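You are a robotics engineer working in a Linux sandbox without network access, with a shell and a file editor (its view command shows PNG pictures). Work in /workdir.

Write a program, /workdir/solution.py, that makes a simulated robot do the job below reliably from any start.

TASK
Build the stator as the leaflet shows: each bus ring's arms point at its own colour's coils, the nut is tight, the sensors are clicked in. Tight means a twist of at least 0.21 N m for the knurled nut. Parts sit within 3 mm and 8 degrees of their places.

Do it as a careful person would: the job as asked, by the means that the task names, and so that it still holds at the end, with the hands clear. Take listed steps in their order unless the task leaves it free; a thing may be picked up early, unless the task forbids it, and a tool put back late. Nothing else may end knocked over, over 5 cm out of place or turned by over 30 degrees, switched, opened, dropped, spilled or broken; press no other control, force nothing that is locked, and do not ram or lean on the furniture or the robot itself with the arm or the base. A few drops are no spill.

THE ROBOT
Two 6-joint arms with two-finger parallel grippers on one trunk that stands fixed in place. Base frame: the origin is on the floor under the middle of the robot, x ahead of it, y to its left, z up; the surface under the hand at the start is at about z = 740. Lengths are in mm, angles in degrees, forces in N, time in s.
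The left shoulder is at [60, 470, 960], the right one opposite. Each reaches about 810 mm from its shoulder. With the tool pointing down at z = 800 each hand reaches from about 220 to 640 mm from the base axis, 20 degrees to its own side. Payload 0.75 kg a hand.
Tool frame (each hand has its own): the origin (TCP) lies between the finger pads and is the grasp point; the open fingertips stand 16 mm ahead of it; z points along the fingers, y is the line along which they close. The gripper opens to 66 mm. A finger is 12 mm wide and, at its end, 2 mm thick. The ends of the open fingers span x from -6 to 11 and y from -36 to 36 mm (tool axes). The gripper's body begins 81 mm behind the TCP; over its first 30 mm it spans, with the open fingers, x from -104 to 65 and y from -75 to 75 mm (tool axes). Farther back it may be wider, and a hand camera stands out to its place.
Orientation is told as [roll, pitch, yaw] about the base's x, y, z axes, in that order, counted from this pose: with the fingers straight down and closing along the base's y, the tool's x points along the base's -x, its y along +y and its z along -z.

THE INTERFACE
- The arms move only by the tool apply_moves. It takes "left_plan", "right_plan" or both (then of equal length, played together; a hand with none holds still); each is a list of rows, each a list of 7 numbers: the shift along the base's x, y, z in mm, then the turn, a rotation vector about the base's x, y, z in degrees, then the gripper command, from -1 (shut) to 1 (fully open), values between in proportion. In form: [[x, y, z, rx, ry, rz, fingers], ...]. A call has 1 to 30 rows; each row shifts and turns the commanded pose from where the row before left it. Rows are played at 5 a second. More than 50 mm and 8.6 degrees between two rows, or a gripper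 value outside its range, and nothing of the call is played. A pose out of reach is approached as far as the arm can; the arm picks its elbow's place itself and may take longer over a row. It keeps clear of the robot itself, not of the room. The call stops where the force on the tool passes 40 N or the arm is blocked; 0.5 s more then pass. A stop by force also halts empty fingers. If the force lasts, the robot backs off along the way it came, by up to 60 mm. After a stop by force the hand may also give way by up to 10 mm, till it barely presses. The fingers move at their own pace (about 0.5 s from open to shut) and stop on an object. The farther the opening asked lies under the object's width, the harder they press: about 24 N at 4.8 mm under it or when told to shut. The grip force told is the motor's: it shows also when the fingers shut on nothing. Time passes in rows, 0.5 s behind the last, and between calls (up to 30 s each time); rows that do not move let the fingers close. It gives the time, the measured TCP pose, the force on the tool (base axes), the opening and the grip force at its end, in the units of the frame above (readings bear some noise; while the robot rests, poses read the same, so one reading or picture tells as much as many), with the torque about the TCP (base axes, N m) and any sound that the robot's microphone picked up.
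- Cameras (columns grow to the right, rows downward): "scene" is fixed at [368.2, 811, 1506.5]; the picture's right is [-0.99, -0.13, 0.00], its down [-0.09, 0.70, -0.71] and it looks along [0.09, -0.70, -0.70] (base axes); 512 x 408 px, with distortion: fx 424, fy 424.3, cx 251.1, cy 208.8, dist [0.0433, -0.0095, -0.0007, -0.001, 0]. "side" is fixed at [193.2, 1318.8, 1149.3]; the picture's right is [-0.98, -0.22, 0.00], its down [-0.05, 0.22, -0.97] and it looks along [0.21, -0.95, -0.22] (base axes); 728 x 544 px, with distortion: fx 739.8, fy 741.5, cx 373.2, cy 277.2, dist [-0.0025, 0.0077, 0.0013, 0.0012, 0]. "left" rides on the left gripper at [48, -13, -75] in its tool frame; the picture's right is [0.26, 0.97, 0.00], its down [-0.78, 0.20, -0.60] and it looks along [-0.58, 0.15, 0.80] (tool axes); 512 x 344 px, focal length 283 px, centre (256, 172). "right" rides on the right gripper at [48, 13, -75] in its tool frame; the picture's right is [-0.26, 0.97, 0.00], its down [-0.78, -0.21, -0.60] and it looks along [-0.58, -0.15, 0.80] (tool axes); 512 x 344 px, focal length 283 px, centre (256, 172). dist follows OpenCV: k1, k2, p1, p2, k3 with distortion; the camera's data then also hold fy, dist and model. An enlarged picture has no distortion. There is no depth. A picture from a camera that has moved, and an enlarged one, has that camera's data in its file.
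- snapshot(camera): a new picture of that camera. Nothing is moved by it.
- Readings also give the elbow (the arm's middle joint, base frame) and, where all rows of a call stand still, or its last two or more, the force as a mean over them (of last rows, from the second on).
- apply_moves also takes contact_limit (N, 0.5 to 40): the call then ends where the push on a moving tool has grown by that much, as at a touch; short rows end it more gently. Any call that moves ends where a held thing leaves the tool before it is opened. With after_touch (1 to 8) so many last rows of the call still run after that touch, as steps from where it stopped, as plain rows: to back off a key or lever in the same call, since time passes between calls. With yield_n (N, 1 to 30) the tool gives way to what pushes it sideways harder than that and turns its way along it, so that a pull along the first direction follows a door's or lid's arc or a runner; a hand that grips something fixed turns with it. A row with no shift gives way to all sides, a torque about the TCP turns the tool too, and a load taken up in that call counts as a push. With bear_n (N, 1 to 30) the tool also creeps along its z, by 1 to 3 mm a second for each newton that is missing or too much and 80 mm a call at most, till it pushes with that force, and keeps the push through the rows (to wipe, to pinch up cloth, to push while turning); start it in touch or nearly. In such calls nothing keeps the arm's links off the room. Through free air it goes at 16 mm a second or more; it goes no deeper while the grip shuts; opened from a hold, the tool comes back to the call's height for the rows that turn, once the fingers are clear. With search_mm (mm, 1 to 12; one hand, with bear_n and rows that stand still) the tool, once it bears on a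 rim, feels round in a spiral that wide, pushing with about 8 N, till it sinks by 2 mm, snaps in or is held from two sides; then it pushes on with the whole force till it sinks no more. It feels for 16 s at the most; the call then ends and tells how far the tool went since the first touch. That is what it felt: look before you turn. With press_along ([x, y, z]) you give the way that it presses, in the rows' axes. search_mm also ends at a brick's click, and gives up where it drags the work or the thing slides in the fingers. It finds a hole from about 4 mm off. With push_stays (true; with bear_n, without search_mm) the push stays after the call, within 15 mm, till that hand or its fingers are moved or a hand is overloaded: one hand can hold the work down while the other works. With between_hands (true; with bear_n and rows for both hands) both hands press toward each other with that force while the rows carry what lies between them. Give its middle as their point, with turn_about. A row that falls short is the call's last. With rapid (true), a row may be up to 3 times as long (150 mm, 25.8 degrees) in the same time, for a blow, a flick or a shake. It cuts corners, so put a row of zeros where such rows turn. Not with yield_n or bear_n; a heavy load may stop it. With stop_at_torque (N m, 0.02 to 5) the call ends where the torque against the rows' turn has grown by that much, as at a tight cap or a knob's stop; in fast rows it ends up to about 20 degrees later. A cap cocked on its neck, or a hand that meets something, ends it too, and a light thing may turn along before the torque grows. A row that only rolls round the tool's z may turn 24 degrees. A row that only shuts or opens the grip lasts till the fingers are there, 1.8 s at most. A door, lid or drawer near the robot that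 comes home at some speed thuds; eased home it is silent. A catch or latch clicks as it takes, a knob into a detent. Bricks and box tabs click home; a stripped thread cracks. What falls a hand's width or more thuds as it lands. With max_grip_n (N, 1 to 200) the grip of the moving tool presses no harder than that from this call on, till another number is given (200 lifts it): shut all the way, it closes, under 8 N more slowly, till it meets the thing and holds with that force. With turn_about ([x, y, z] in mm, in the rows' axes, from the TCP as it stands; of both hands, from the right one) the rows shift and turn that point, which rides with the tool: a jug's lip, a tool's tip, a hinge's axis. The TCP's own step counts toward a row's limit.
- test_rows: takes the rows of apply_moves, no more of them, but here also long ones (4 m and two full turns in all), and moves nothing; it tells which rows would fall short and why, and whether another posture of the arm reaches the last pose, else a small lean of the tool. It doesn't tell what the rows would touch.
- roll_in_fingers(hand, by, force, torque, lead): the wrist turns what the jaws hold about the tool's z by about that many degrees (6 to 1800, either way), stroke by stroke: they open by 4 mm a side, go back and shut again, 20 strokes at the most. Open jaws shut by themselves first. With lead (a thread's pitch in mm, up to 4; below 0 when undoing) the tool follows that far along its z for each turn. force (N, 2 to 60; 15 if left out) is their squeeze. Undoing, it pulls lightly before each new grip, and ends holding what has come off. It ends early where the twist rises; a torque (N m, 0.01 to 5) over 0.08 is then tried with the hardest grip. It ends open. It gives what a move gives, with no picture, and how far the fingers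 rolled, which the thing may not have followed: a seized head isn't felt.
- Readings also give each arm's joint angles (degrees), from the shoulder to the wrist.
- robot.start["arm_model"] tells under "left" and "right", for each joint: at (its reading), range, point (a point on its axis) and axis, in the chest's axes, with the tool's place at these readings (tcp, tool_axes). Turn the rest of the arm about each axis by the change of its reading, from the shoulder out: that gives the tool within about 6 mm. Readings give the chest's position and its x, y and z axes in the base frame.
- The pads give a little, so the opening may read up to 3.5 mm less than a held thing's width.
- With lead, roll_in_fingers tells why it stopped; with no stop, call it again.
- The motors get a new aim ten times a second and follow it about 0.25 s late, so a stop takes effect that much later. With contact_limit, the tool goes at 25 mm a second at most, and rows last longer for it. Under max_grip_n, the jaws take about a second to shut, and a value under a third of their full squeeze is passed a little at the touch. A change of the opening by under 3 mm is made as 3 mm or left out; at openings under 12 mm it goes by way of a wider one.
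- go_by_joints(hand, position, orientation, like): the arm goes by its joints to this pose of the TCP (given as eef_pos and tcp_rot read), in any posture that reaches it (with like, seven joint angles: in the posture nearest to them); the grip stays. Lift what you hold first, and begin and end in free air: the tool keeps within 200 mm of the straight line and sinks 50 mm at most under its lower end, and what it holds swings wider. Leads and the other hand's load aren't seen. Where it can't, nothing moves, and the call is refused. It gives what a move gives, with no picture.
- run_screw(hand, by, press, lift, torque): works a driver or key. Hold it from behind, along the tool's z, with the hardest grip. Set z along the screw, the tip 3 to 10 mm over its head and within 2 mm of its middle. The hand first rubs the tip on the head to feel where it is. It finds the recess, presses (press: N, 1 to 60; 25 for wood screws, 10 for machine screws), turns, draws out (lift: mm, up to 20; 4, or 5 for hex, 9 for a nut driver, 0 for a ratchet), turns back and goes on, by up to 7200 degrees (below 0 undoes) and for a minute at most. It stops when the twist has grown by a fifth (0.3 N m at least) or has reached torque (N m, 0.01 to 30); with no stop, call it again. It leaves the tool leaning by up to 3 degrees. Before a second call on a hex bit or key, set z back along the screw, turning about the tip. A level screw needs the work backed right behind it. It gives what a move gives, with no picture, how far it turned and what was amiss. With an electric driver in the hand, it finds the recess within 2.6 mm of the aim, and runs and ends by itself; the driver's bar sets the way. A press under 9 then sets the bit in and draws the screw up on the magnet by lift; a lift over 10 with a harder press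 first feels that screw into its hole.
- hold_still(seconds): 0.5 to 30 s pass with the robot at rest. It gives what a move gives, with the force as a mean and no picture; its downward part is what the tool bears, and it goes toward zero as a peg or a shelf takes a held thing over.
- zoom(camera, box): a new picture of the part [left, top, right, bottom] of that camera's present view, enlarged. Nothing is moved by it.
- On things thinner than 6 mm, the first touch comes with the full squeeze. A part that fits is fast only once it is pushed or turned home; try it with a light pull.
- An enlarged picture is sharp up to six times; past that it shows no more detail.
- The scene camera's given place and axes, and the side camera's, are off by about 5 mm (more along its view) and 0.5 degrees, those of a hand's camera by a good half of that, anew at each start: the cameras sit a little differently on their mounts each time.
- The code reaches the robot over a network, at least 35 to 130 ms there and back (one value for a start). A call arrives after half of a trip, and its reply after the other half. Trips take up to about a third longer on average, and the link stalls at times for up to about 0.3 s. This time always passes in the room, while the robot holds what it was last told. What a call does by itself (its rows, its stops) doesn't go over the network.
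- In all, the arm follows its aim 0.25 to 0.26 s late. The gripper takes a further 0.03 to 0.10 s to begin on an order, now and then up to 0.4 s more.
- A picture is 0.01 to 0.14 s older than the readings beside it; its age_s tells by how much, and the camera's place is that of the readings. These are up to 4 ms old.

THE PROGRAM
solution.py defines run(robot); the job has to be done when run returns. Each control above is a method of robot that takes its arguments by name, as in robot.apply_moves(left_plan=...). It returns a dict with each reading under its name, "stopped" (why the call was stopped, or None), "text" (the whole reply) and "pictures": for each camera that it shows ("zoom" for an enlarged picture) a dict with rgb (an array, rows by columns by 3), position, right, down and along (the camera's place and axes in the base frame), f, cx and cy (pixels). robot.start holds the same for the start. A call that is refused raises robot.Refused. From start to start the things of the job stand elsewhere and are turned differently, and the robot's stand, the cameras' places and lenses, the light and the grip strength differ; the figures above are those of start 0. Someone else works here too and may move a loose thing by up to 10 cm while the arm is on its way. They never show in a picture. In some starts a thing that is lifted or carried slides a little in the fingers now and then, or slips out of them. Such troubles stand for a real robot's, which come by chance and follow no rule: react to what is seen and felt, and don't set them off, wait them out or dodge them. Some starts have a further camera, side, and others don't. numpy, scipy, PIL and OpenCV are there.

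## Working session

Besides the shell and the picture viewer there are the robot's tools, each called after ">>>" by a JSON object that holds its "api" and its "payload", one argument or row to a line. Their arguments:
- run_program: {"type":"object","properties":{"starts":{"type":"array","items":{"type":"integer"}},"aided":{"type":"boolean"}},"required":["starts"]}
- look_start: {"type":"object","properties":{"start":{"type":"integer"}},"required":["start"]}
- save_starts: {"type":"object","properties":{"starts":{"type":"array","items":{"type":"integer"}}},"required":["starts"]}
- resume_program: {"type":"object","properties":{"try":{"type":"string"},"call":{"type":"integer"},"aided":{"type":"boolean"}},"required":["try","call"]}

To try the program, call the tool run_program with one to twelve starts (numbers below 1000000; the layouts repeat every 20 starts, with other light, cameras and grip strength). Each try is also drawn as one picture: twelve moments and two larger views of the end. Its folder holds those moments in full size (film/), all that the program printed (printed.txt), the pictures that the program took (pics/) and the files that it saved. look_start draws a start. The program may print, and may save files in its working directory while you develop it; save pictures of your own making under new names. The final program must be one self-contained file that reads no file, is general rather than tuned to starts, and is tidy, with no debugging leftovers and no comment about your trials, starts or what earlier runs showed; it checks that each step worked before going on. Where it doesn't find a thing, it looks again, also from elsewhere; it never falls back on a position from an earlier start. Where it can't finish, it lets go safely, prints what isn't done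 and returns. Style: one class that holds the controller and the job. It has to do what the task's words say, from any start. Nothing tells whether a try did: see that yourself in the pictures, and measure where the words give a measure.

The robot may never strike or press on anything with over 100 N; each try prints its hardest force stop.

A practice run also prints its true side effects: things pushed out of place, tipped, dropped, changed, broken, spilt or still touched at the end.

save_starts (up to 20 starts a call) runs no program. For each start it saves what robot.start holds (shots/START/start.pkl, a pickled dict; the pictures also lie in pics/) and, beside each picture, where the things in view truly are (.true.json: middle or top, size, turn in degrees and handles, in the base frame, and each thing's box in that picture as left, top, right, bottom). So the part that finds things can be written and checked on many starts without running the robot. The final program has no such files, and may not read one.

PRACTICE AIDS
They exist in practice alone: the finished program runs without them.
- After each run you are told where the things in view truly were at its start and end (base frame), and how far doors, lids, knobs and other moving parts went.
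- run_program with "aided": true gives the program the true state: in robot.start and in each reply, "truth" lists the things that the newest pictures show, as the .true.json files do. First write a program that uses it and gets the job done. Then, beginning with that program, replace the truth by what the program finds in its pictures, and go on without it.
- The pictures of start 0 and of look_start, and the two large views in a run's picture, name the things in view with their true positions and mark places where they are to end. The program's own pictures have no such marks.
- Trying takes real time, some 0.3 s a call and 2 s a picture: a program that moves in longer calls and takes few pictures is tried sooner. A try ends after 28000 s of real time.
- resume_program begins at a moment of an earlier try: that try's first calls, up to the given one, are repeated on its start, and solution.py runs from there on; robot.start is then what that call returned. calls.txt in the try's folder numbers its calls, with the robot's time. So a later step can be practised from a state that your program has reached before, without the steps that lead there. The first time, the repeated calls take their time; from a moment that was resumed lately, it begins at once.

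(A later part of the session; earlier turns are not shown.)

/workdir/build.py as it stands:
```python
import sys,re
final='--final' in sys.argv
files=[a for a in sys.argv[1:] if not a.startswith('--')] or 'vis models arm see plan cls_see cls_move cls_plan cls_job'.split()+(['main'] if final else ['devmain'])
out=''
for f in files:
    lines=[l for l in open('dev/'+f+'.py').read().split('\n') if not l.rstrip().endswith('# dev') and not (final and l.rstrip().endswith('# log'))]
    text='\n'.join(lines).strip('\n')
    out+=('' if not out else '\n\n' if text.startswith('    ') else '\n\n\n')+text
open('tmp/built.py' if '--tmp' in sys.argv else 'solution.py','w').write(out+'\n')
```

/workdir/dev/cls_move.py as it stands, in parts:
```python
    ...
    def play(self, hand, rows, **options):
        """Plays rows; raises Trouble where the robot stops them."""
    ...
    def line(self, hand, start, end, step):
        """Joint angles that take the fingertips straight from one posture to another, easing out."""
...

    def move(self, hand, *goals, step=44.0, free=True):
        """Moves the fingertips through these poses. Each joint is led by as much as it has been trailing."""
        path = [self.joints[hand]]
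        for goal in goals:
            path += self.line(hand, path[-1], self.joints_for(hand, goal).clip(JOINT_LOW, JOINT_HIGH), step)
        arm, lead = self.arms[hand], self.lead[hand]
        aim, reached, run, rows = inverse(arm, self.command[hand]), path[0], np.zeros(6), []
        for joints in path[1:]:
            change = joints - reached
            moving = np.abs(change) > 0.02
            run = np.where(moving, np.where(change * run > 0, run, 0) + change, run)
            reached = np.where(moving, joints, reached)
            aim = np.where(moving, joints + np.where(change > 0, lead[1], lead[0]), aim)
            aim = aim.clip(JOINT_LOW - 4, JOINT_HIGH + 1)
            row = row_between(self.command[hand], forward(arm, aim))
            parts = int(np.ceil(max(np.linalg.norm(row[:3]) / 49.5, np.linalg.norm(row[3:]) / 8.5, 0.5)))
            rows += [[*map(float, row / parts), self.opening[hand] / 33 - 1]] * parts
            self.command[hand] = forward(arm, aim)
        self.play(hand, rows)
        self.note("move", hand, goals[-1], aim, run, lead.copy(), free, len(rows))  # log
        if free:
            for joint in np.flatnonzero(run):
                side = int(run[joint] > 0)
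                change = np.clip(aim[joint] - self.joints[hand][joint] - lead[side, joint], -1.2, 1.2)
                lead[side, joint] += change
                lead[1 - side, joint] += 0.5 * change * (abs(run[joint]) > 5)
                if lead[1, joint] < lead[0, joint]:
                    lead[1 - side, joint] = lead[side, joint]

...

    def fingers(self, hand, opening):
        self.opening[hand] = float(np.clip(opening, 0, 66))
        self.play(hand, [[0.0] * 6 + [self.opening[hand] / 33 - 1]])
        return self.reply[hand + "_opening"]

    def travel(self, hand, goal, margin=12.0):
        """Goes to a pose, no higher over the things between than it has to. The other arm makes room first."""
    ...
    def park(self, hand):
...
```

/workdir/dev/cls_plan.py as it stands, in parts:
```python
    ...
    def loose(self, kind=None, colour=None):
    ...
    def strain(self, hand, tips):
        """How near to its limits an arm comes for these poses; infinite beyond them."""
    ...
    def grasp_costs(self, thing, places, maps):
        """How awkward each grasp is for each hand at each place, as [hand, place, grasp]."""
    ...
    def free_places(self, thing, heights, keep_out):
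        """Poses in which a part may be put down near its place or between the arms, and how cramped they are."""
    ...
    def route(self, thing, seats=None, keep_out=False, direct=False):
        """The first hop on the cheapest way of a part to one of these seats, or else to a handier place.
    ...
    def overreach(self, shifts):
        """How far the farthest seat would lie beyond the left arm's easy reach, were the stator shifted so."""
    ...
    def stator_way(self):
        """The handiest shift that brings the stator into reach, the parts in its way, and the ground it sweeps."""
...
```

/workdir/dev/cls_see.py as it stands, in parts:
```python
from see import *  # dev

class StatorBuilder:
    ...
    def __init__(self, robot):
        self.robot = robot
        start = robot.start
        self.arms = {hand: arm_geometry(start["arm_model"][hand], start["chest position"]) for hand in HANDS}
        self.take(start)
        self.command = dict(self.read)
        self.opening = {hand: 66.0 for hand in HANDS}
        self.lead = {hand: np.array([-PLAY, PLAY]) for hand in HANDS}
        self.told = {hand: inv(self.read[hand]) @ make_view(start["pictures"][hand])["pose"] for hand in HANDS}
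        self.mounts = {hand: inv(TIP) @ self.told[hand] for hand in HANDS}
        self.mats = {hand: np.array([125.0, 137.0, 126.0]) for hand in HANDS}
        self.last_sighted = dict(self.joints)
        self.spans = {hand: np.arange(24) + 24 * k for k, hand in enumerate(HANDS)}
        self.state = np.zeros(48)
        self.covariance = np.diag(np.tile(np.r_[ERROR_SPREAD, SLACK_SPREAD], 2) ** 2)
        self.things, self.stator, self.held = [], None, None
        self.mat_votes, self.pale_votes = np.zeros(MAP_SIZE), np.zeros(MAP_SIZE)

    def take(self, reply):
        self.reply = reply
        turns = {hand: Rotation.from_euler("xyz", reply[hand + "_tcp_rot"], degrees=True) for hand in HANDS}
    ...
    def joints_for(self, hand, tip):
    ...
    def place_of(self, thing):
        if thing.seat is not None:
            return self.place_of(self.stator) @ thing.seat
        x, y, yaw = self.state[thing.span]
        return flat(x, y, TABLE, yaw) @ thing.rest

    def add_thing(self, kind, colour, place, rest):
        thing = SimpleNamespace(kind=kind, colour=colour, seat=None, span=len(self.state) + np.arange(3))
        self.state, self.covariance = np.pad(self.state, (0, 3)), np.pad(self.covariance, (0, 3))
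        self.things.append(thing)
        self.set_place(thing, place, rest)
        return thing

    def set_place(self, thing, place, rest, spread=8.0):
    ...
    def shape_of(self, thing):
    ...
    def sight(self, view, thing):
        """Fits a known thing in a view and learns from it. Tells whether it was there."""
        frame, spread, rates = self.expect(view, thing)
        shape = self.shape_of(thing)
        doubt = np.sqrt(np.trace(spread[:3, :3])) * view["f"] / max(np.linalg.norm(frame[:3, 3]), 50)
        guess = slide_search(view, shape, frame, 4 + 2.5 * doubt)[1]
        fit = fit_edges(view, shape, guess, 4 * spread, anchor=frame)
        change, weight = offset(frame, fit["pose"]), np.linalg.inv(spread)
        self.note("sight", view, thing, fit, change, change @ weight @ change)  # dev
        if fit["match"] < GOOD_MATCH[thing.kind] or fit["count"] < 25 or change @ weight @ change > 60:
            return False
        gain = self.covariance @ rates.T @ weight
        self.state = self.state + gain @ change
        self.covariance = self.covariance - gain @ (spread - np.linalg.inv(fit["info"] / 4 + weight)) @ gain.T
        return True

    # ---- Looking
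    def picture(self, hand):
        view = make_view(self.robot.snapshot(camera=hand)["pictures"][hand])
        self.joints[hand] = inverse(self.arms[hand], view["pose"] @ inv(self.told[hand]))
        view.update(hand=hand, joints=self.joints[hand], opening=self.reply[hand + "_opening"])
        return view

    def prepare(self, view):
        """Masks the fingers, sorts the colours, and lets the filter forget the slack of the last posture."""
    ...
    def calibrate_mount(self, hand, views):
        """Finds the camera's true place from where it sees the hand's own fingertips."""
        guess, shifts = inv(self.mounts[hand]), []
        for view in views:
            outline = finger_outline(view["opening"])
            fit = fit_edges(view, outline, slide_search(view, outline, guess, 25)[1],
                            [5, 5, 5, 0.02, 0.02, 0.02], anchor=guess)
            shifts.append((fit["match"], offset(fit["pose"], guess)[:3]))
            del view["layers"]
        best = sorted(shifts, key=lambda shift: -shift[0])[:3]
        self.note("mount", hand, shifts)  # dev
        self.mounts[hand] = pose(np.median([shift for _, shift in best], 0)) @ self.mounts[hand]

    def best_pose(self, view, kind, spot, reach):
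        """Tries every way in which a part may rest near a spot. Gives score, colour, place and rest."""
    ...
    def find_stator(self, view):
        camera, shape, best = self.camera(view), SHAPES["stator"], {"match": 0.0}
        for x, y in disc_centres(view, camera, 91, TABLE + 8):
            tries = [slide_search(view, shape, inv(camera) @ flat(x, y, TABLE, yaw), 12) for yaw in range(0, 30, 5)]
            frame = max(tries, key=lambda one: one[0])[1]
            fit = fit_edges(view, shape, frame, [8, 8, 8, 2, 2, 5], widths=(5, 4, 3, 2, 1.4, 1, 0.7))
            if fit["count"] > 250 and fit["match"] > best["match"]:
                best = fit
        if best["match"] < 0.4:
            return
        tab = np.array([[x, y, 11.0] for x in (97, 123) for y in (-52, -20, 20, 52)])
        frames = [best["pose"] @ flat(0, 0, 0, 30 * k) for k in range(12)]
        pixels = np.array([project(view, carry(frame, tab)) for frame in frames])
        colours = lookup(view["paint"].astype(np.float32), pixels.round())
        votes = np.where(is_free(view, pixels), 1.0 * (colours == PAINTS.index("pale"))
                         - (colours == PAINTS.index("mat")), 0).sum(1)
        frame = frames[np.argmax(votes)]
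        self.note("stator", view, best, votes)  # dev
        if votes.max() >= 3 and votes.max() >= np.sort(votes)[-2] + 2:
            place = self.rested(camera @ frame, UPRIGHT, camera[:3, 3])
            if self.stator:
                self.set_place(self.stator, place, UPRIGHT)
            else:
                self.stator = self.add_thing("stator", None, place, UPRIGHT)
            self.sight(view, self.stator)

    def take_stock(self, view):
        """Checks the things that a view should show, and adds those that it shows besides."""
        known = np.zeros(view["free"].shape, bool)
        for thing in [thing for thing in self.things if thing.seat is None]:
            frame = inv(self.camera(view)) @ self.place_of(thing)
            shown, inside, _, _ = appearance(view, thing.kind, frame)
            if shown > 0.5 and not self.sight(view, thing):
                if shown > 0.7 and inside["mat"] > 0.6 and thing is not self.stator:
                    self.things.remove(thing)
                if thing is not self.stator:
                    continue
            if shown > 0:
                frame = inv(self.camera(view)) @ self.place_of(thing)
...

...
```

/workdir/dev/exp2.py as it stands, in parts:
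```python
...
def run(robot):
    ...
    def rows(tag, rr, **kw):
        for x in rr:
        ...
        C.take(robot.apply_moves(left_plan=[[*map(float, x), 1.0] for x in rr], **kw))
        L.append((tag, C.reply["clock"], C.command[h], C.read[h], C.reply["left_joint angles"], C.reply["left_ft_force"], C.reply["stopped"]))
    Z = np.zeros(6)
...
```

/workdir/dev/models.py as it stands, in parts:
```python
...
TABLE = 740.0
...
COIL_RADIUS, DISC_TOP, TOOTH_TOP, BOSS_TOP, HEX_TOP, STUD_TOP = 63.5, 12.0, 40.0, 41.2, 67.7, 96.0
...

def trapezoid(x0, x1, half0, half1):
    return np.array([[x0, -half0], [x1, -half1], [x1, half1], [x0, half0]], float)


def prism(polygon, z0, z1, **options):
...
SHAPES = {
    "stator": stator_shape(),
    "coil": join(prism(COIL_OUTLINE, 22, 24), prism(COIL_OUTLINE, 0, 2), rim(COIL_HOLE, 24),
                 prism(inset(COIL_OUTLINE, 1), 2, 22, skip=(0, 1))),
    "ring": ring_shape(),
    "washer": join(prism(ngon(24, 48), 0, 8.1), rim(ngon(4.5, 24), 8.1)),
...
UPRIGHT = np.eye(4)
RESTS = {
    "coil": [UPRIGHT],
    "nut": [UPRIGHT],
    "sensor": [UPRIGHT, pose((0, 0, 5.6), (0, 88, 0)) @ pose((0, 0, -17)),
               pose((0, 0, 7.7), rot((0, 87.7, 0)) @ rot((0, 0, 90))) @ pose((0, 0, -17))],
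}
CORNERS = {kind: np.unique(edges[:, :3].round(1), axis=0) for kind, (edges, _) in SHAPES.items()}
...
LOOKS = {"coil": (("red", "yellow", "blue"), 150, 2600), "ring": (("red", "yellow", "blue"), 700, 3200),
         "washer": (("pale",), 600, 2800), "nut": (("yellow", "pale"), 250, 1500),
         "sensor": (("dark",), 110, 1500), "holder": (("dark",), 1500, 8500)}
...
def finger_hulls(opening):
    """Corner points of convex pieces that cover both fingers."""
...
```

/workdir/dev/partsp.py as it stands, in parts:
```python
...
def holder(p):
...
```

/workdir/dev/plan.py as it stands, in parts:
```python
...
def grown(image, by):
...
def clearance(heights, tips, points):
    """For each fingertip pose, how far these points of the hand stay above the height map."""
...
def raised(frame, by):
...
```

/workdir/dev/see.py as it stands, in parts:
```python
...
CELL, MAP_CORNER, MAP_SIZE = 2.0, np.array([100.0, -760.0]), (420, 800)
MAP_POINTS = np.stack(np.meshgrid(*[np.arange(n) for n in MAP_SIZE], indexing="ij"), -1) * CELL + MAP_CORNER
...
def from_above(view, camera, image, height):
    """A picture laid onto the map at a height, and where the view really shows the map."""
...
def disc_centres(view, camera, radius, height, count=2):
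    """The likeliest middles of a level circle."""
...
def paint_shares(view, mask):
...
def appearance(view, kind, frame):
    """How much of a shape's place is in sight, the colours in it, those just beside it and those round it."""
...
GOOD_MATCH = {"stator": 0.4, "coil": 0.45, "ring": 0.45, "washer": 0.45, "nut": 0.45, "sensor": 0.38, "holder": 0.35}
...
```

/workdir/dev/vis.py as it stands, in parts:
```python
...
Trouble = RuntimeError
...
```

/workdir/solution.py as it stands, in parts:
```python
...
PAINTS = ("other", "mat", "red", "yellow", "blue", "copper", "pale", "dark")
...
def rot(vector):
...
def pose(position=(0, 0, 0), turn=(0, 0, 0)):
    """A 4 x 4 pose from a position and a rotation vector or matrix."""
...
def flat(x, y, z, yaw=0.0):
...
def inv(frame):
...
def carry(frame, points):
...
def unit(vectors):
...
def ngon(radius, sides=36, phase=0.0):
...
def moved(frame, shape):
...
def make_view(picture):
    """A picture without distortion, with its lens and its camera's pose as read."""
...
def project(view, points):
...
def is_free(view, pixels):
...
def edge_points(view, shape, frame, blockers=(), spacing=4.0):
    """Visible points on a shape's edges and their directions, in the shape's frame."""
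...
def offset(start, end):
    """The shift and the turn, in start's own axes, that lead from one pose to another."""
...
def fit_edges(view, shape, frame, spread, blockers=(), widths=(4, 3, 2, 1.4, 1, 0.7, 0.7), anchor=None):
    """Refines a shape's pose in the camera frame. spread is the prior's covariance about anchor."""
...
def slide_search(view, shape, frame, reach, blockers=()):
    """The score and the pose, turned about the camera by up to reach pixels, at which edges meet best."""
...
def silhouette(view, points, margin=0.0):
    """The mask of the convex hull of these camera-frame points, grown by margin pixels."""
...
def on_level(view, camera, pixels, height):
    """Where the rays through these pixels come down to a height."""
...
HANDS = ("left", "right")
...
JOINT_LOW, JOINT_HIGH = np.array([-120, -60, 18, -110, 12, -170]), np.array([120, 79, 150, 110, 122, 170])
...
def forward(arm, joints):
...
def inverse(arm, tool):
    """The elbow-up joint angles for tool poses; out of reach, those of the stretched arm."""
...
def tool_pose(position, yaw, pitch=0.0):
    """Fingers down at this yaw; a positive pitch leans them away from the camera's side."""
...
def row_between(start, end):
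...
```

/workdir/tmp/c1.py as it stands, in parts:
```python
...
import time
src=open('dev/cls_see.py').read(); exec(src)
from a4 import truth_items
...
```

```bash
cd /workdir && python3 - <<'EOF'
p='dev/cls_move.py'; s=open(p).read()
a=s.index('    def move(self'); b=s.index('    def fingers(')
s=s[:a]+'''    def rows_to(self, hand, aim):
        target = forward(self.arms[hand], aim.clip(JOINT_LOW - 4, JOINT_HIGH + 1))
        row, self.command[hand] = row_between(self.command[hand], target), target
        parts = int(np.ceil(max(np.linalg.norm(row[:3]) / 49.5, np.linalg.norm(row[3:]) / 8.5, 0.5)))
        return [[*map(float, row / parts), self.opening[hand] / 33 - 1]] * parts

    def move(self, hand, *goals, step=44.0, learn=np.inf):
        """Takes the fingertips through these poses and gives the miss, as a shift and a turn.

        Each joint is led by as much as it has been trailing; a miss over learn counts as a touch, not as trailing."""
        path = [self.joints[hand]]
        for goal in goals:
            path += self.line(hand, path[-1], self.joints_for(hand, goal).clip(JOINT_LOW, JOINT_HIGH), step)
        lead, aim = self.lead[hand], inverse(self.arms[hand], self.command[hand])
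        reached, run, rows = path[0], np.zeros(6), []
        for joints in path[1:]:
            change = joints - reached
            moving = np.abs(change) > 0.02
            run = np.where(moving, np.where(change * run > 0, run, 0) + change, run)
            reached = np.where(moving, joints, reached)
            aim = np.where(moving, joints + np.where(change > 0, lead[1], lead[0]), aim)
            rows += self.rows_to(hand, aim)
        self.play(hand, rows)
        miss = row_between(goals[-1], self.tip(hand))
        self.note("move", hand, miss, aim - self.joints[hand], run, lead.copy(), learn, len(rows))  # log
        for joint in np.flatnonzero(run) if np.linalg.norm(miss[:3]) < learn else ():
            side = int(run[joint] > 0)
            change = np.clip(aim[joint] - self.joints[hand][joint] - lead[side, joint], -1.5, 1.5)
            lead[side, joint] += change
            lead[1 - side, joint] += 0.5 * change * (abs(run[joint]) > 5)
            if lead[1, joint] < lead[0, joint]:
                lead[1 - side, joint] = lead[side, joint]
        return miss

    def settle(self, hand, goal, within, tries):
        """Moves to a pose and corrects until the readings agree with it."""
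        for _ in range(tries):
            miss = self.move(hand, goal, step=15.0, learn=6.0)
            if np.linalg.norm(miss[:2]) < within and abs(miss[2]) < 1.3 and np.abs(miss[3:]).max() < 1.2 * within:
                break
        return miss

    def relax(self, hand):
        """Stops pushing, where the hand is."""
        self.play(hand, 2 * self.rows_to(hand, self.joints[hand] + self.lead[hand].mean(0))[:0] or
                  self.rows_to(hand, self.joints[hand] + self.lead[hand].mean(0)))

'''+s[b:]
s=s.replace('''        self.play(hand, 2 * self.rows_to(hand, self.joints[hand] + self.lead[hand].mean(0))[:0] or
                  self.rows_to(hand, self.joints[hand] + self.lead[hand].mean(0)))
''','''        self.play(hand, self.rows_to(hand, self.joints[hand] + self.lead[hand].mean(0)))
''')
open(p,'w').write(s)

p='dev/cls_see.py'; s=open(p).read()
s=s.replace('from see import *  # dev','from plan import *  # dev')
s=s.replace('''        self.mat_votes, self.pale_votes = np.zeros(MAP_SIZE), np.zeros(MAP_SIZE)
''','''        self.mat_votes, self.pale_votes = np.zeros(MAP_SIZE), np.zeros(MAP_SIZE)
        self.bench, self.backdrop = np.zeros(MAP_SIZE, bool), np.zeros(MAP_SIZE, np.float32)
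        self.parked = {hand: True for hand in HANDS}
''')
s=s.replace('''        if thing.seat is not None:
            return self.place_of(self.stator) @ thing.seat
''','''        if thing is self.held:
            return self.tip(thing.hand) @ thing.grip
        if thing.seat is not None:
            return self.place_of(self.stator) @ thing.seat
''')
s=s.replace('''        thing = SimpleNamespace(kind=kind, colour=colour, seat=None, span=len(self.state) + np.arange(3))
''','''        thing = SimpleNamespace(number=len(self.state), kind=kind, colour=colour, seat=None, failures=0.0,
                                span=len(self.state) + np.arange(3))
''')
s=s.replace('''Tells whether it was there."""''','''Gives how well it matched, 0 if not at all."""''')
s=s.replace('''change @ weight @ change > 60:
            return False''','''change @ weight @ change > 60:
            return 0.0''')
s=s.replace('''@ gain.T
        return True''','''@ gain.T
        view["seen"].append(thing)
        return fit["match"]''')
s=s.replace('''opening=self.reply[hand + "_opening"])''','''opening=self.reply[hand + "_opening"], seen=[])''')
a=s.index('    def take_stock(')
s=s[:a]+'''    def outline(self, view, thing, margin=3):
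        return silhouette(view, carry(inv(self.camera(view)) @ self.place_of(thing), CORNERS[thing.kind]), margin)

    def check_grip(self, view):
        """Measures how the held part sits in the fingers, and hides it from further searches."""
        thing, to_camera = self.held, inv(self.mounts[view["hand"]])
        turn = np.kron(np.eye(2), thing.grip[:3, :3])
        spread, fits = turn.T @ np.diag(np.square([4, 1, 4, 2, 10, 5])) @ turn, []
        for tilt in (0, -12, 12):
            frame = to_camera @ pose(turn=(0, tilt, 0)) @ thing.grip
            guess = slide_search(view, SHAPES[thing.kind], frame, 15)[1]
            fits.append(fit_edges(view, SHAPES[thing.kind], guess, spread, anchor=frame))
        fit = max(fits, key=lambda one: one["match"] - 0.05 * (one is not fits[0]))
        self.note("grip", view, thing, fit, offset(thing.grip, inv(to_camera) @ fit["pose"]))  # log
        if fit["match"] > GOOD_MATCH[thing.kind] - 0.1:
            thing.grip = inv(to_camera) @ fit["pose"]
            view["seen"].append(thing)
        view["free"][self.outline(view, thing, 4)] = 0
        view.pop("layers", None)

    def check_stator(self, view):
        if self.stator:
            frame = inv(self.camera(view)) @ self.place_of(self.stator)
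            if len(edge_points(view, SHAPES["stator"], frame)[0]) > 80 and self.sight(view, self.stator):
                return
        self.find_stator(view)

    def check_pockets(self, view, holder):
        """Looks for the white dots of sensors that stand in the holder."""
        for along in (-36, 0, 36):
            place = self.place_of(holder) @ flat(along, 0, POCKET_FLOOR, 90)
            if any(np.linalg.norm((self.place_of(thing) - place)[:2, 3]) < 12 for thing in self.loose()):
                continue
            frame = inv(self.camera(view)) @ place
            shown, inside, _, _ = appearance(view, "sensor", frame)
            dot = silhouette(view, carry(frame, np.c_[ngon(4, 8), np.full(8, 33.9)]))
            if shown > 0.7:  # log
                self.note("pocket", view, along, inside["dark"], paint_shares(view, dot))  # log
            if shown > 0.7 and inside["dark"] > 0.6 and 0.12 < paint_shares(view, dot)["pale"] < 0.7:
                self.sight(view, self.add_thing("sensor", None, place, pose((0, 0, POCKET_FLOOR))))

    def take_stock(self, view):
        """Checks the things that a view should show, and adds those that it shows besides."""
        camera = self.camera(view)
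        known = self.outline(view, self.stator) if self.stator else np.zeros(view["free"].shape, bool)
        for thing in [thing for thing in self.things if thing.seat is None and thing not in (self.stator, self.held)]:
            shown, inside, _, _ = appearance(view, thing.kind, inv(camera) @ self.place_of(thing))
            match = self.sight(view, thing) if shown > 0.5 else None
            if match == 0 and shown > 0.7 and inside["mat"] > 0.6:
                self.things.remove(thing)
            elif match and match < SURE_MATCH and shown > 0.7 and thing.kind == "coil":
                self.discover(view, ["coil"], self.place_of(thing)[:3, 3] + [0, 0, 15], match)
            if match and thing.kind == "holder":
                self.check_pockets(view, thing)
            if shown > 0 and match != 0:
                known |= self.outline(view, thing)
        for colour in ("red", "yellow", "blue", "pale", "dark"):
            mask = ((view["paint"] == PAINTS.index(colour)) & (view["free"] > 0) & ~known).astype(np.uint8)
            _, _, stats, centres = cv2.connectedComponentsWithStats(cv2.morphologyEx(mask, cv2.MORPH_OPEN, np.ones((2, 2))))
            for pixel, count in zip(centres[1:], stats[1:, cv2.CC_STAT_AREA]):
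                spot = on_level(view, camera, pixel, TABLE + 10)
                sight, depth = np.linalg.norm(spot - camera[:3, 3]), carry(inv(camera), spot)[2]
                area = count * depth ** 3 / sight / view["f"] ** 2
                kinds = [kind for kind, (colours, low, high) in LOOKS.items() if colour in colours and low < area < high]
                if kinds and sight < min(600, 2.4 * (camera[2, 3] - TABLE)):
                    self.discover(view, kinds, spot)
        view["known"] = known

    def discover(self, view, kinds, spot, rival=0.0):
        """Enters the part that lies at a spot, in place of any that was thought to lie there."""
        found = {kind: self.best_pose(view, kind, spot, 14 if kind != "holder" else 30) for kind in kinds}
        kind = max(found, key=lambda name: found[name][0])
        self.note("discover", view, kind, spot, found)  # log
        if found[kind][0] < max(0.42, rival + 0.03):
            return
        _, colour, place, rest, _ = found[kind]
        near = [thing for thing in self.things if thing.seat is None and thing not in (self.stator, self.held)
                and np.linalg.norm((self.place_of(thing) - place)[:2, 3]) < 18]
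        if any(thing.kind != kind and thing in view["seen"] for thing in near):
            return
        self.things = [thing for thing in self.things if thing not in near]
        thing = self.add_thing(kind, colour if kind in ("coil", "ring") else None, place, rest)
        if self.sight(view, thing) and kind == "holder":
            self.check_pockets(view, thing)

    def chart(self, view):
        """Maps the bench mat, and the leaflet or wall that rises behind it."""
        view["free"][view["known"]] = 0
        for votes, colour in ((self.mat_votes, "mat"), (self.pale_votes, "pale")):
            share, shown = from_above(view, self.camera(view), np.float32(view["paint"] == PAINTS.index(colour)), TABLE)
            votes += share * shown
        mat = (self.mat_votes > 0.7).astype(np.uint8)
        tall = cv2.morphologyEx(np.uint8(self.pale_votes > 3 * self.mat_votes + 0.5), cv2.MORPH_CLOSE, np.ones((9, 9)))
        tall = cv2.morphologyEx(tall, cv2.MORPH_OPEN, np.ones((20, 40)))
        behind = np.maximum.accumulate((tall > 0) & (np.cumsum(mat, 0) > 60), 0)
        self.backdrop = np.minimum(2.2 * CELL * np.cumsum(behind, 0), 300).astype(np.float32)
        mat = cv2.morphologyEx(mat, cv2.MORPH_OPEN, np.ones((5, 5)))
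        self.bench = (cv2.morphologyEx(np.maximum(mat, self.heights() > 0), cv2.MORPH_CLOSE, np.ones((40, 40))) > 0) & ~behind

    def study(self, view):
        self.prepare(view)
        if self.held:
            self.check_grip(view)
        self.check_stator(view)
        self.take_stock(view)
        self.note("view", view)  # log
        return view

    def look(self, hand):
        return self.study(self.picture(hand))

    def outlooks(self, hand):
        """Poses for looking over the bench, each with the ground that it shows."""
        view = make_view(self.robot.start["pictures"][hand])
        for hull in finger_hulls(66):
            view["free"][silhouette(view, carry(inv(self.mounts[hand]), hull), 4)] = 0
        view["free"] = cv2.erode(view["free"], np.ones((35, 35)), borderValue=0)
        ground = np.dstack([MAP_POINTS, np.full(MAP_SIZE, TABLE)])[::10, ::10]
        side = 1 if hand == "right" else -1
        for heading, out, turn, pitch in product(range(-30, 76, 15), (260, 340, 420, 490), (-45, 0, 45), (-18, 0)):
            x, y, _ = self.arms[hand][0] + rot((0, 0, side * heading)) @ (out, 0, 0)
            tip = tool_pose((x, y, TABLE + 200), side * heading + turn, pitch)
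            if x > 200 and np.isfinite(self.strain(hand, tip)):
                seen = carry(inv(tip @ self.mounts[hand]), ground)
                yield hand, tip, is_free(view, project(view, seen)) & (seen[..., 2] > 0) & (np.linalg.norm(seen, axis=2) < 460)

    def scan(self, wanted, hands=HANDS):
        """Takes the picture that shows most of the wanted ground, and strikes that ground off."""
        hand, tip, shown = max((outlook for hand in hands for outlook in self.outlooks(hand)),
                               key=lambda outlook: wanted[outlook[2]].sum() * (0.85 if self.parked[outlook[0]] else 1))
        wanted[shown] *= 0.08
        self.opening[hand] = 66.0
        self.travel(hand, tip, 30.0)
        return self.picture(hand)

    def ground_near(self, middle, spread):
        spots = MAP_POINTS[::10, ::10]
        nearer = np.min([np.linalg.norm(spots - arm[0][:2], axis=2) for arm in self.arms.values()], 0)
        return np.exp(-0.5 * ((spots - middle) ** 2).sum(2) / spread ** 2) * (nearer < 730) * (spots[..., 0] > 240)

    def missing(self):
        """The kinds of things of which fewer are known than the job takes."""
        wanted = [("stator", None, [UPRIGHT])] + STEPS
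        return [(kind, colour) for kind, colour, seats in wanted
                if sum((thing.kind, thing.colour) == (kind, colour) for thing in self.things) < len(seats)]

    def survey(self):
        """Looks over the whole bench with both hands' cameras."""
        for hand in HANDS:
            self.take(self.robot.go_by_joints(hand=hand, position=list(PARK[hand]), orientation=[0, 0, 0]))
            self.command[hand] = tool_pose(PARK[hand], 0)
        wanted = self.ground_near((470, 80), 330)
        views = [self.scan(wanted, [hand]) for hand in HANDS for _ in range(4)]
        for hand in HANDS:
            self.calibrate_mount(hand, [view for view in views if view["hand"] == hand])
        for view in sorted(views, key=lambda view: -len(disc_centres(view, self.camera(view), 91, TABLE + 8))):
            self.chart(self.study(view))
        for _ in range(12):
            if not self.missing():
                break
            self.chart(self.study(self.scan(wanted)))

    def search(self, middle):
        """Looks round a place, and farther and farther from it, until nothing is missing."""
        wanted = self.ground_near(middle, 90) + 0.01 * self.ground_near(middle, 400)
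        for _ in range(10):
            self.study(self.scan(wanted))
            if not self.missing():
                break
'''
s=s.replace('''        self.note("sight", view, thing, fit, change, change @ weight @ change)  # dev''','''        self.note("sight", view, thing, fit, change, change @ weight @ change)  # log''')
s=s.replace('shifts)  # dev','shifts)  # log').replace('votes)  # dev','votes)  # log')
open(p,'w').write(s)
p='dev/models.py'; s=open(p).read()
s=s.replace("\n\n\ndef trapezoid","\nPOCKET_FLOOR = 3.0\n\n\ndef trapezoid",1)
open(p,'w').write(s)
p='dev/see.py'; s=open(p).read()
s+="SURE_MATCH = 0.68\n"
open(p,'w').write(s)
EOF
cat > dev/cls_job.py <<'EOF'
    # ---- Handling parts

    def pick(self, hop):
        """Takes a part as planned. Tells whether it did; it doesn't where a close look changes the plan."""
        thing, hand, grasp = hop.thing, hop.hand, GRASPS[hop.thing.kind][hop.index]
        planned = self.place_of(thing)
        self.opening[hand] = min(grasp.width + 14, 66)
        self.travel(hand, planned @ grasp.pose @ LOOK_BACK)
        seen = self.look(hand)["seen"]
        if thing not in self.things:
            return False
        if thing not in seen:
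            self.things.remove(thing)
            raise Trouble(f"no {thing.kind} where one was seen")
        change = offset(planned, self.place_of(thing))
        if np.linalg.norm(change[:3]) > 12 or np.linalg.norm(change[3:]) > 12:
            return False
        goal = self.place_of(thing) @ grasp.pose
        if np.linalg.norm(row_between(self.tip(hand), goal @ LOOK_BACK)[:3]) > 5:
            self.move(hand, goal @ pose((0, 0, -35)))
        thing.failures = thing.failures + 1.0 * (np.arange(len(GRASPS[thing.kind])) == hop.index)
        if np.linalg.norm(self.settle(hand, goal, 1.5, 3)[:3]) > 4.5:
            raise Trouble("the fingers did not get round the part")
        width = self.fingers(hand, 0)
        self.note("shut", hand, thing, grasp.width, width, offset(goal, self.tip(hand)))  # log
        if not 0.68 * grasp.width < width < grasp.width + 3:
            raise Trouble("the grip missed")
        slide = offset(goal, self.tip(hand))[:3] * [1, 0, 1]
        thing.hand, thing.index, thing.grip, thing.failures = hand, hop.index, inv(grasp.pose @ pose(slide)), 0.0
        self.held = thing
        self.move(hand, raised(self.tip(hand), 25), step=20.0)
        return True

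    def let_go(self, spare):
        """Opens the fingers by this much and draws them back from the held part."""
        thing, hand = self.held, self.held.hand
        self.relax(hand)
        place, self.held = self.place_of(thing), None
        self.fingers(hand, self.reply[hand + "_opening"] + spare)
        return place

    def put_down(self, place):
        thing, hand = self.held, self.held.hand
        self.travel(hand, raised(place, 25) @ inv(thing.grip))
        if thing not in self.look(hand)["seen"]:
            raise Trouble("the part is not seen in the fingers")
        if clearance(grown(self.heights(), 3), place[None], CORNERS[thing.kind])[0] < -2:
            raise Trouble("the place is taken")
        self.settle(hand, raised(place, 5) @ inv(thing.grip), 3.0, 2)
        for depth in (3, 7):
            miss = self.move(hand, raised(place, -depth) @ inv(thing.grip), step=4.0, learn=0)
            self.note("down", thing, depth, miss)  # log
            if miss[2] > 1.5:
                break
        rest = max(RESTS.get(thing.kind, [UPRIGHT]), key=lambda rest: rest[2, :3] @ place[2, :3])
        self.set_place(thing, self.let_go(14), rest, 3.0)
        self.move(hand, self.tip(hand) @ LOOK_BACK, step=20.0)

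    def put_aside(self):
        """Puts the held part down on the nearest free place."""
        thing, heights = self.held, self.heights()
        places, cramped = self.free_places(thing, heights, False)
        costs = self.grasp_costs(thing, places, (grown(heights, 4), grown(heights, 14)))
        costs = costs[HANDS.index(thing.hand), :, thing.index] + cramped
        self.put_down(places[np.argmin(costs)])

    def over_seat(self, seat, height):
        """The fingertips' pose that holds the part over its seat, its foot at this height of the stator."""
        return self.place_of(self.stator) @ raised(seat, height - seat[2, 3]) @ inv(self.held.grip)

    def foot_height(self):
        return (inv(self.place_of(self.stator)) @ self.place_of(self.held))[2, 3]

    def engage(self, seat):
        """Brings the held part onto the tooth or post, or into the socket, that leads to its seat."""
        thing, hand, entry = self.held, self.held.hand, ENTRIES[self.held.kind]
        self.travel(hand, self.over_seat(seat, (STUD_TOP if thing.kind == "ring" else entry) + 14), 10.0)
        if thing.kind == "ring":
            self.look(hand)
            self.settle(hand, self.over_seat(seat, STUD_TOP + 5), 2.5, 2)
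            self.move(hand, self.over_seat(seat, entry + 10), step=10.0, learn=4.0)
        for _ in range(4):
            seen = self.look(hand)["seen"]
            if thing not in seen or self.stator not in seen:
                raise Trouble("the part or the stator is not seen")
            miss = self.settle(hand, self.over_seat(seat, entry + 3.5), 0.6, 5)
            self.note("aligned", thing, miss)  # log
            if thing.kind == "nut":
                return
            miss = self.move(hand, self.over_seat(seat, entry - 7), step=3.0, learn=0)
            self.note("entered", thing, miss, self.reply["left_ft_force"])  # log
            if self.foot_height() < entry - 3.5:
                return
            self.move(hand, self.over_seat(seat, entry + 9), step=8.0, learn=0)
        raise Trouble(f"the {thing.kind} does not go on")

    def is_seated(self, view, thing, seat):
        """Whether a view shows a part on its seat."""
        stator = inv(self.camera(view)) @ self.place_of(self.stator)
        blockers = moved(stator, self.shape_of(self.stator))[1] if thing.kind == "coil" else ()
        fit = fit_edges(view, SHAPES[thing.kind], stator @ seat, [1, 1, 4, 3, 3, 3], blockers[12:])
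        change = offset(stator @ seat, fit["pose"])
        self.note("seated", view, thing, fit, change)  # log
        return fit["match"] > 0.3 and np.abs(change[:3]).max() < 2.5 and np.abs(change[3:]).max() < 5

    def insert(self, seat, option):
        thing, hand = self.held, self.held.hand
        self.engage(option)
        if thing.kind in ("nut", "sensor"):  # log
            raise SystemExit  # log
        for depth in (2.5, 7):
            miss = self.move(hand, self.over_seat(option, seat[2, 3] - depth), step=8.0, learn=0)
            self.note("pushed", thing, depth, miss, self.foot_height() - seat[2, 3], self.reply["left_ft_force"])  # log
            if self.foot_height() < seat[2, 3] + 1.5:
                break
        self.let_go(7)
        thing.seat = seat
        self.move(hand, raised(self.tip(hand), 45), step=20.0)
        if not self.is_seated(self.look(hand), thing, option):
            print("NOT SEATED")  # log

    def slide_stator(self, shift):
        """Draws the stator over the mat by its boss."""
        hand, back = "left", pose((0, 0, -90))
        start, coarse = self.place_of(self.stator), grown(self.heights(self.stator), 14)
        end, grasps = pose((*shift, 0)) @ start, np.array([grasp.pose for grasp in GRASPS["stator"]])
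        stages = [start @ grasps @ back, start @ grasps, end @ grasps, end @ grasps @ back]
        costs = np.max([np.where(clearance(coarse, tips, BODY) > 8, self.strain(hand, tips), np.inf) for tips in stages], 0)
        costs += 4 * (1 + stages[1][:, 2, 2]) - 0.3 * np.abs(stages[1][:, :2, 1] @ unit(shift))
        if not np.isfinite(costs.min()):
            raise Trouble("the stator is out of reach")
        grasp = grasps[np.argmin(costs)]
        self.opening[hand] = 56.0
        self.travel(hand, start @ grasp @ back)
        if self.stator not in self.look(hand)["seen"]:
            raise Trouble("the stator is not seen")
        start = self.place_of(self.stator)
        self.settle(hand, start @ grasp @ pose((0, 0, -75)), 2.5, 2)
        if np.linalg.norm(self.settle(hand, start @ grasp, 2.5, 2)[:3]) > 6 or not 26 < self.fingers(hand, 0) < 35:
            raise Trouble("the grip on the stator missed")
        first = self.tip(hand)
        try:
            for beyond in (20, 30):
                self.move(hand, pose((*(shift + beyond * unit(shift)), 0)) @ first, step=9.0, learn=0)
                self.note("drag", shift, row_between(first, self.tip(hand)), self.reply["left_ft_force"])  # log
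                if (self.tip(hand) - first)[:2, 3] @ unit(shift) > np.linalg.norm(shift) - 6:
                    break
        finally:
            self.relax(hand)
            self.set_place(self.stator, self.tip(hand) @ inv(first) @ start, UPRIGHT, 4.0)
            self.fingers(hand, 56)
            self.move(hand, self.tip(hand) @ back, step=20.0)
        if self.stator not in self.look(hand)["seen"]:
            raise Trouble("the stator is not seen")

    # ---- The job

    def next_hop(self, kind, colour, seats):
        parts = self.loose(kind, colour)
        hop = min((self.route(part, seats, direct=True) for part in parts), key=lambda hop: hop.cost)
        if hop.cost > 1.6:
            hop = min((self.route(part, seats) for part in parts), key=lambda hop: hop.cost)
        if np.isfinite(hop.cost):
            return hop
        others = sorted((thing for thing in self.loose() if thing is not parts[0]),
                        key=lambda thing: np.linalg.norm((self.place_of(thing) - self.place_of(parts[0]))[:2, 3]))
        near = np.linalg.norm(MAP_POINTS - self.place_of(parts[0])[:2, 3], axis=2) < 130
        return min((self.route(thing, keep_out=near) for thing in others[:2] + parts[:1]), key=lambda hop: hop.cost)

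    def advance(self, kind, colour, seats):
        """Does the next thing that it takes to fill one of these seats."""
        if self.held:
            return self.put_aside()
        if not self.stator or not self.loose(kind, colour):
            self.search(self.tip(HANDS[self.parked["left"]])[:2, 3])
            if not self.stator or not self.loose(kind, colour):
                raise Trouble(f"no {kind} is found")
        if self.overreach(np.zeros((1, 2)))[0] > 0:
            shift, in_the_way, swept = self.stator_way()
            self.note("way", shift, in_the_way)  # log
            if not in_the_way:
                return self.slide_stator(shift)
            hop = min((self.route(thing, keep_out=swept) for thing in in_the_way), key=lambda hop: hop.cost)
        else:
            hop = self.next_hop(kind, colour, seats)
        self.note("hop", hop)  # log
        if not np.isfinite(hop.cost):
            raise Trouble(f"no way to take the {hop.thing.kind}")
        if self.pick(hop):
            self.insert(*hop.seat) if hop.seat else self.put_down(hop.place)
        elif self.missing():
            self.search(self.tip(hop.hand)[:2, 3])

    def recover(self):
        """Backs the working hand off, and looks round it."""
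        hand = HANDS[self.parked["left"]]
        if self.held and self.reply[hand + "_opening"] < 0.55 * GRASPS[self.held.kind][self.held.index].width:
            self.things.remove(self.held)
            self.held = None
        if not self.held:
            self.fingers(hand, max(self.opening[hand], self.reply[hand + "_opening"] + 8))
        self.move(hand, raised(self.tip(hand), 45), step=20.0)
        if not self.held:
            self.search(self.tip(hand)[:2, 3])

    def open_seats(self, seats):
        return [seat for seat in seats if not any(thing.seat is seat for thing in self.things)]

    def build(self):
        self.survey()
        troubles = 0
        for kind, colour, seats in STEPS:
            while self.open_seats(seats) and troubles < 8:
                try:
                    self.advance(kind, colour, self.open_seats(seats))
                except Trouble as trouble:
                    self.note("trouble", trouble)  # log
                    troubles += 1
                    self.recover()
        for hand in HANDS:
            self.park(hand)
EOF
cat > dev/devmain.py <<'EOF'
import pickle, time, traceback
np.set_printoptions(precision=1, suppress=True, linewidth=200)


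def name(t):
    return f"{t.colour or ''} {t.kind}#{(t.number - 48) // 3}".strip()


class Dev(StatorBuilder):
    pics = 0
    calls = 2
    def picture(self, hand):
        view = super().picture(hand)
        self.pics += 1
        view["n"] = self.pics
        return view

    def note(self, what, *a):
        L = self.__dict__.setdefault("log", [])
        t = "%6.1f" % self.reply["clock"]
        if what == "view":
            v = a[0]
            L.append(dict(what=what, n=v["n"], hand=v["hand"], camera=self.camera(v), opening=v["opening"], mount=self.mounts[v["hand"]], mat=self.mats[v["hand"]],
                          things=[(x.kind, x.colour, self.place_of(x), x in v["seen"], x.seat is not None, x is self.held) for x in self.things]))
            print(t, "  view", v["n"], v["hand"], "tip", self.tip(v["hand"], v["joints"])[:3, 3], "seen", len(v["seen"]), "missing", self.missing())
        elif what == "move":
            L.append(dict(what=what, t=self.reply["clock"], hand=a[0], miss=a[1], seen=a[2], run=a[3], lead=a[4], learn=a[5], rows=a[6], q=self.joints[a[0]], force=self.reply[a[0] + "_ft_force"]))
        elif what == "sight":
            v, x, fit, change, chi = a
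            L.append(dict(what=what, n=v["n"], kind=x.kind, number=x.number, match=fit["match"], count=fit["count"], change=change, chi=chi, range=np.linalg.norm(fit["pose"][:3, 3])))
            if np.linalg.norm(fit["pose"][:3, 3]) < (230 if x.kind == "stator" else 165):
                print(t, "    sight", v["n"], name(x), "%.2f" % fit["match"], fit["count"], change, "%.0f" % chi)
        elif what == "discover":
            v, kind, spot, found = a
            if found[kind][0] > 0.3:
                print(t, "    discover", v["n"], kind, spot[:2].round(), "%.2f" % found[kind][0], found[kind][1], np.round(found[kind][4], 2).tolist())
        elif what in ("grip", "seated"):
            print(t, "   ", what, a[0]["n"], name(a[1]), "%.2f" % a[2]["match"], a[2]["count"], a[3])
        elif what == "stator":
            print(t, "    stator", a[0]["n"], "%.2f" % a[1]["match"], a[2])
        elif what == "pocket":
            print(t, "    pocket", a[0]["n"], a[1], "%.2f" % a[2], {k: round(float(x), 2) for k, x in a[3].items() if x > 0.05})
        elif what == "mount":
            print(t, "    mount", a[0], [(round(m, 2), s.round(1).tolist()) for m, s in a[1]])
        elif what == "hop":
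            h = a[0]; tip = self.place_of(h.thing) @ GRASPS[h.thing.kind][h.index].pose
            print(t, "HOP", name(h.thing), self.place_of(h.thing)[:3, 3].round(), h.hand, "cost %.2f" % h.cost, "grasp", h.index, GRASPS[h.thing.kind][h.index].width, "tilt %.0f" % np.degrees(np.arccos(-tip[2, 2].clip(-1, 1))),
                  "->", ("seat", h.seat[0][:3, 3].round()) if h.seat else None if h.place is None else (h.place[:3, 3].round(), "up %.1f" % h.place[2, 2]))
        else:
            print(t, "  " + what.upper() if what == "trouble" else "    " + what, *[name(x) if isinstance(x, SimpleNamespace) else [name(y) for y in x] if what == "way" and isinstance(x, list) else round(x, 1) if isinstance(x, float) else x for x in a])

    def dump(self):
        keep = {k: v for k, v in self.__dict__.items() if k not in ("robot", "reply", "log")}
        pickle.dump(dict(log=self.log, self=keep), open("log.pkl", "wb"))


def run(robot):
    B = Dev(robot)
    try:
        B.build()
    except SystemExit:
        pass
    except BaseException:
        traceback.print_exc()
        print(traceback.format_exc())
    finally:
        B.dump()
    print("END seated", sum(t.seat is not None for t in B.things), "pics", B.pics, "cpu %.0f" % time.process_time())
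EOF
python3 build.py && python3 -c "
import solution as S
print({k:len(v) for k,v in S.GRASPS.items()}, {k:sum(g.final for g in v) for k,v in S.GRASPS.items()})"; wc -l solution.py
```

```text
{'coil': 44, 'ring': 110, 'washer': 132, 'nut': 132, 'sensor': 88, 'stator': 264} {'coil': np.int64(2), 'ring': np.int64(10), 'washer': np.int64(12), 'nut': np.int64(12), 'sensor': np.int64(4), 'stator': np.int64(24)}
1503 solution.py
```

>>> {"api": "run_program", "payload": {
  "starts": [1]
}}

```text
start 1: the program ran to its end; ended at 819 s after 565 calls; force stops 0; side effects: ax nut is still touched; picture: runs/012_start1/film.png
truly, at the start (base frame, mm): stator back iron middle [430.0, 140.0, 789.0], turned -90.0 degrees; red coil middle [451.0, 304.0, 752.0], turned 176.0 degrees; red coil middle [413.0, -99.0, 752.0], turned 67.0 degrees; yellow coil middle [354.0, 330.0, 752.0], turned 83.0 degrees; yellow coil middle [290.0, -97.0, 752.0], turned -22.0 degrees; blue coil middle [435.0, 495.0, 752.0], turned 55.0 degrees; blue coil middle [324.0, -268.0, 752.0], turned 160.0 degrees; red coil middle [288.0, 402.0, 752.0], turned -139.0 degrees; red coil middle [348.0, -172.0, 752.0], turned -104.0 degrees; yellow coil middle [424.0, 402.0, 752.0], turned -88.0 degrees; yellow coil middle [277.0, 31.0, 752.0], turned 10.0 degrees; blue coil middle [384.0, 575.0, 752.0], turned 112.0 degrees; blue coil middle [483.0, -19.0, 752.0], turned 64.0 degrees; red bus ring middle [626.0, 419.0, 744.0], turned 120.0 degrees; yellow bus ring middle [662.0, 560.0, 744.0], turned 168.0 degrees; blue bus ring middle [566.0, 302.0, 744.0], turned -176.0 degrees
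truly, at the end (base frame, mm): stator back iron middle [430.0, 140.0, 789.0], turned -90.0 degrees; red coil middle [387.0, 156.0, 766.0], turned 75.0 degrees; red coil middle [509.0, 124.0, 766.0], turned -105.0 degrees; yellow coil middle [432.0, 78.0, 766.0], turned 165.0 degrees; yellow coil middle [404.0, 95.0, 766.0], turned 135.0 degrees; blue coil middle [464.0, 79.0, 766.0], turned -165.0 degrees; blue coil middle [432.0, 201.0, 766.0], turned 15.0 degrees; red coil middle [387.0, 123.0, 766.0], turned 105.0 degrees; red coil middle [509.0, 156.0, 766.0], turned -75.0 degrees; yellow coil middle [465.0, 201.0, 766.0], turned -15.0 degrees; yellow coil middle [493.0, 185.0, 766.0], turned -45.0 degrees; blue coil middle [493.0, 95.0, 766.0], turned -135.0 degrees; blue coil middle [404.0, 185.0, 766.0], turned 45.0 degrees; red bus ring middle [448.0, 140.0, 787.0], turned -90.0 degrees; yellow bus ring middle [448.0, 140.0, 796.0], turned -30.0 degrees; blue bus ring middle [448.0, 140.0, 805.0], turned 30.0 degrees
r#19 0.76 139 [ 0.6  0.2  0.4 -0.7  0.  -1.3] 2
 727.0     sight 84 sensor#24 0.61 97 [-0.1 -0.1  0.3  0.3  2.1  0.1] 15
 727.0   view 84 right tip [ 450.8 -335.5  784.7] seen 2 missing []
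 730.2     shut right washer#19 48 46.1 [-0.2  0.9 -0.2 -0.1  0.   0.1]
 733.5     grip 85 washer#19 0.75 134 [-0.1  1.3 -0.3 -0.6  1.   0.4]
 733.5   view 85 right tip [281.  -61.  764.5] seen 1 missing []
 736.3     down washer#19 3 [ 0.8  1.7  4.4  0.3 -0.1  0.2]
 739.3 HOP washer#19 [280. -59. 740.] left cost 0.00 grasp 5 48 tilt 0 -> ('seat', array([ 0.,  0., 68.]))
 746.5     sight 86 washer#19 0.80 148 [ 0.2 -1.4  0.7 -1.1 -0.2  0.6] 6
 746.5   view 86 left tip [285.9 -60.1 785.2] seen 3 missing []
 752.5     shut left washer#19 48 46.1 [-0.2  0.5  1.9 -0.2 -0.   0. ]
 759.7     grip 87 washer#19 0.73 142 [ 0.   0.6  0.8 -0.2  1.  -1.2]
 759.7     sight 87 stator#0 0.67 1284 [-0.1 -0.2  0.6 -0.2 -0.2  0. ] 5
 759.7   view 87 left tip [438.2 138.7 848.6] seen 2 missing []
 762.0     aligned washer#19 [-0.1 -0.1 -0.4  0.2 -0.  -0. ]
 763.5     entered washer#19 [ 0.9 -0.2  0.5 -0.3  0.2  0.3] [0.9, -1.8, 3.3]
 764.9     pushed washer#19 2.5 [ 0.4 -0.3  2.8 -0.3 -0.1  0.1] 0.3 [2.5, -2.0, 7.4]
 768.4     sight 88 stator#0 0.65 1927 [-0.1  0.4  0.3 -0.2 -0.1 -0.1] 6
 768.4   view 88 left tip [440.7 138.9 852.5] seen 1 missing []
 768.4     seated 88 washer#19 0.74 136 [-0.4  0.4  0.1 -4.5 -1.5  0.3]
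 768.4 HOP nut#4 [549. -68. 740.] right cost 1.38 grasp 80 32 tilt 20 -> (array([320., -40., 740.]), 'up 1.0')
 779.4     sight 89 nut#4 0.83 74 [-0.2 -0.7 -1.9 -0.1  0.3  1.2] 4
 779.4   view 89 right tip [538.8 -74.2 783.8] seen 1 missing []
 784.3     shut right nut#4 32 30.5 [-0.6  1.6 -0.7 -0.3 -0.  -0.3]
 787.4     grip 90 nut#4 0.71 73 [-0.6  0.4 -0.3  0.8  3.3 -0.8]
 787.4   view 90 right tip [323.3 -38.7 773.3] seen 2 missing []
 791.4     down nut#4 3 [-2.5  0.8 15.   0.8  2.3 -0.5]
 794.6 HOP nut#4 [315. -41. 740.] left cost 0.04 grasp 5 32 tilt 0 -> ('seat', array([ 0.,  0., 76.]))
 804.5     sight 91 nut#4 0.65 94 [ 8.9 -5.5  0.  -0.2 -0.   0.7] 11
 804.5   view 91 left tip [315.9 -38.7 790.1] seen 3 missing []
 810.0     shut left nut#4 32 30.5 [ 0.8 -0.5  0.1 -0.2  0.3  0.2]
 814.1     grip 92 nut#4 0.72 89 [ 0.1 -1.   0.6 -1.5  0.6 -0.4]
 814.1     sight 92 stator#0 0.63 1279 [ 0.1 -0.3  1.  -0.  -0.1 -0.1] 4
 814.1   view 92 left tip [434.6 138.6 854.9] seen 2 missing []
 819.0     aligned nut#4 [ 0.1  0.5  1.3 -0.3 -0.1 -0.2]
END seated 16 pics 92 cpu 80
```

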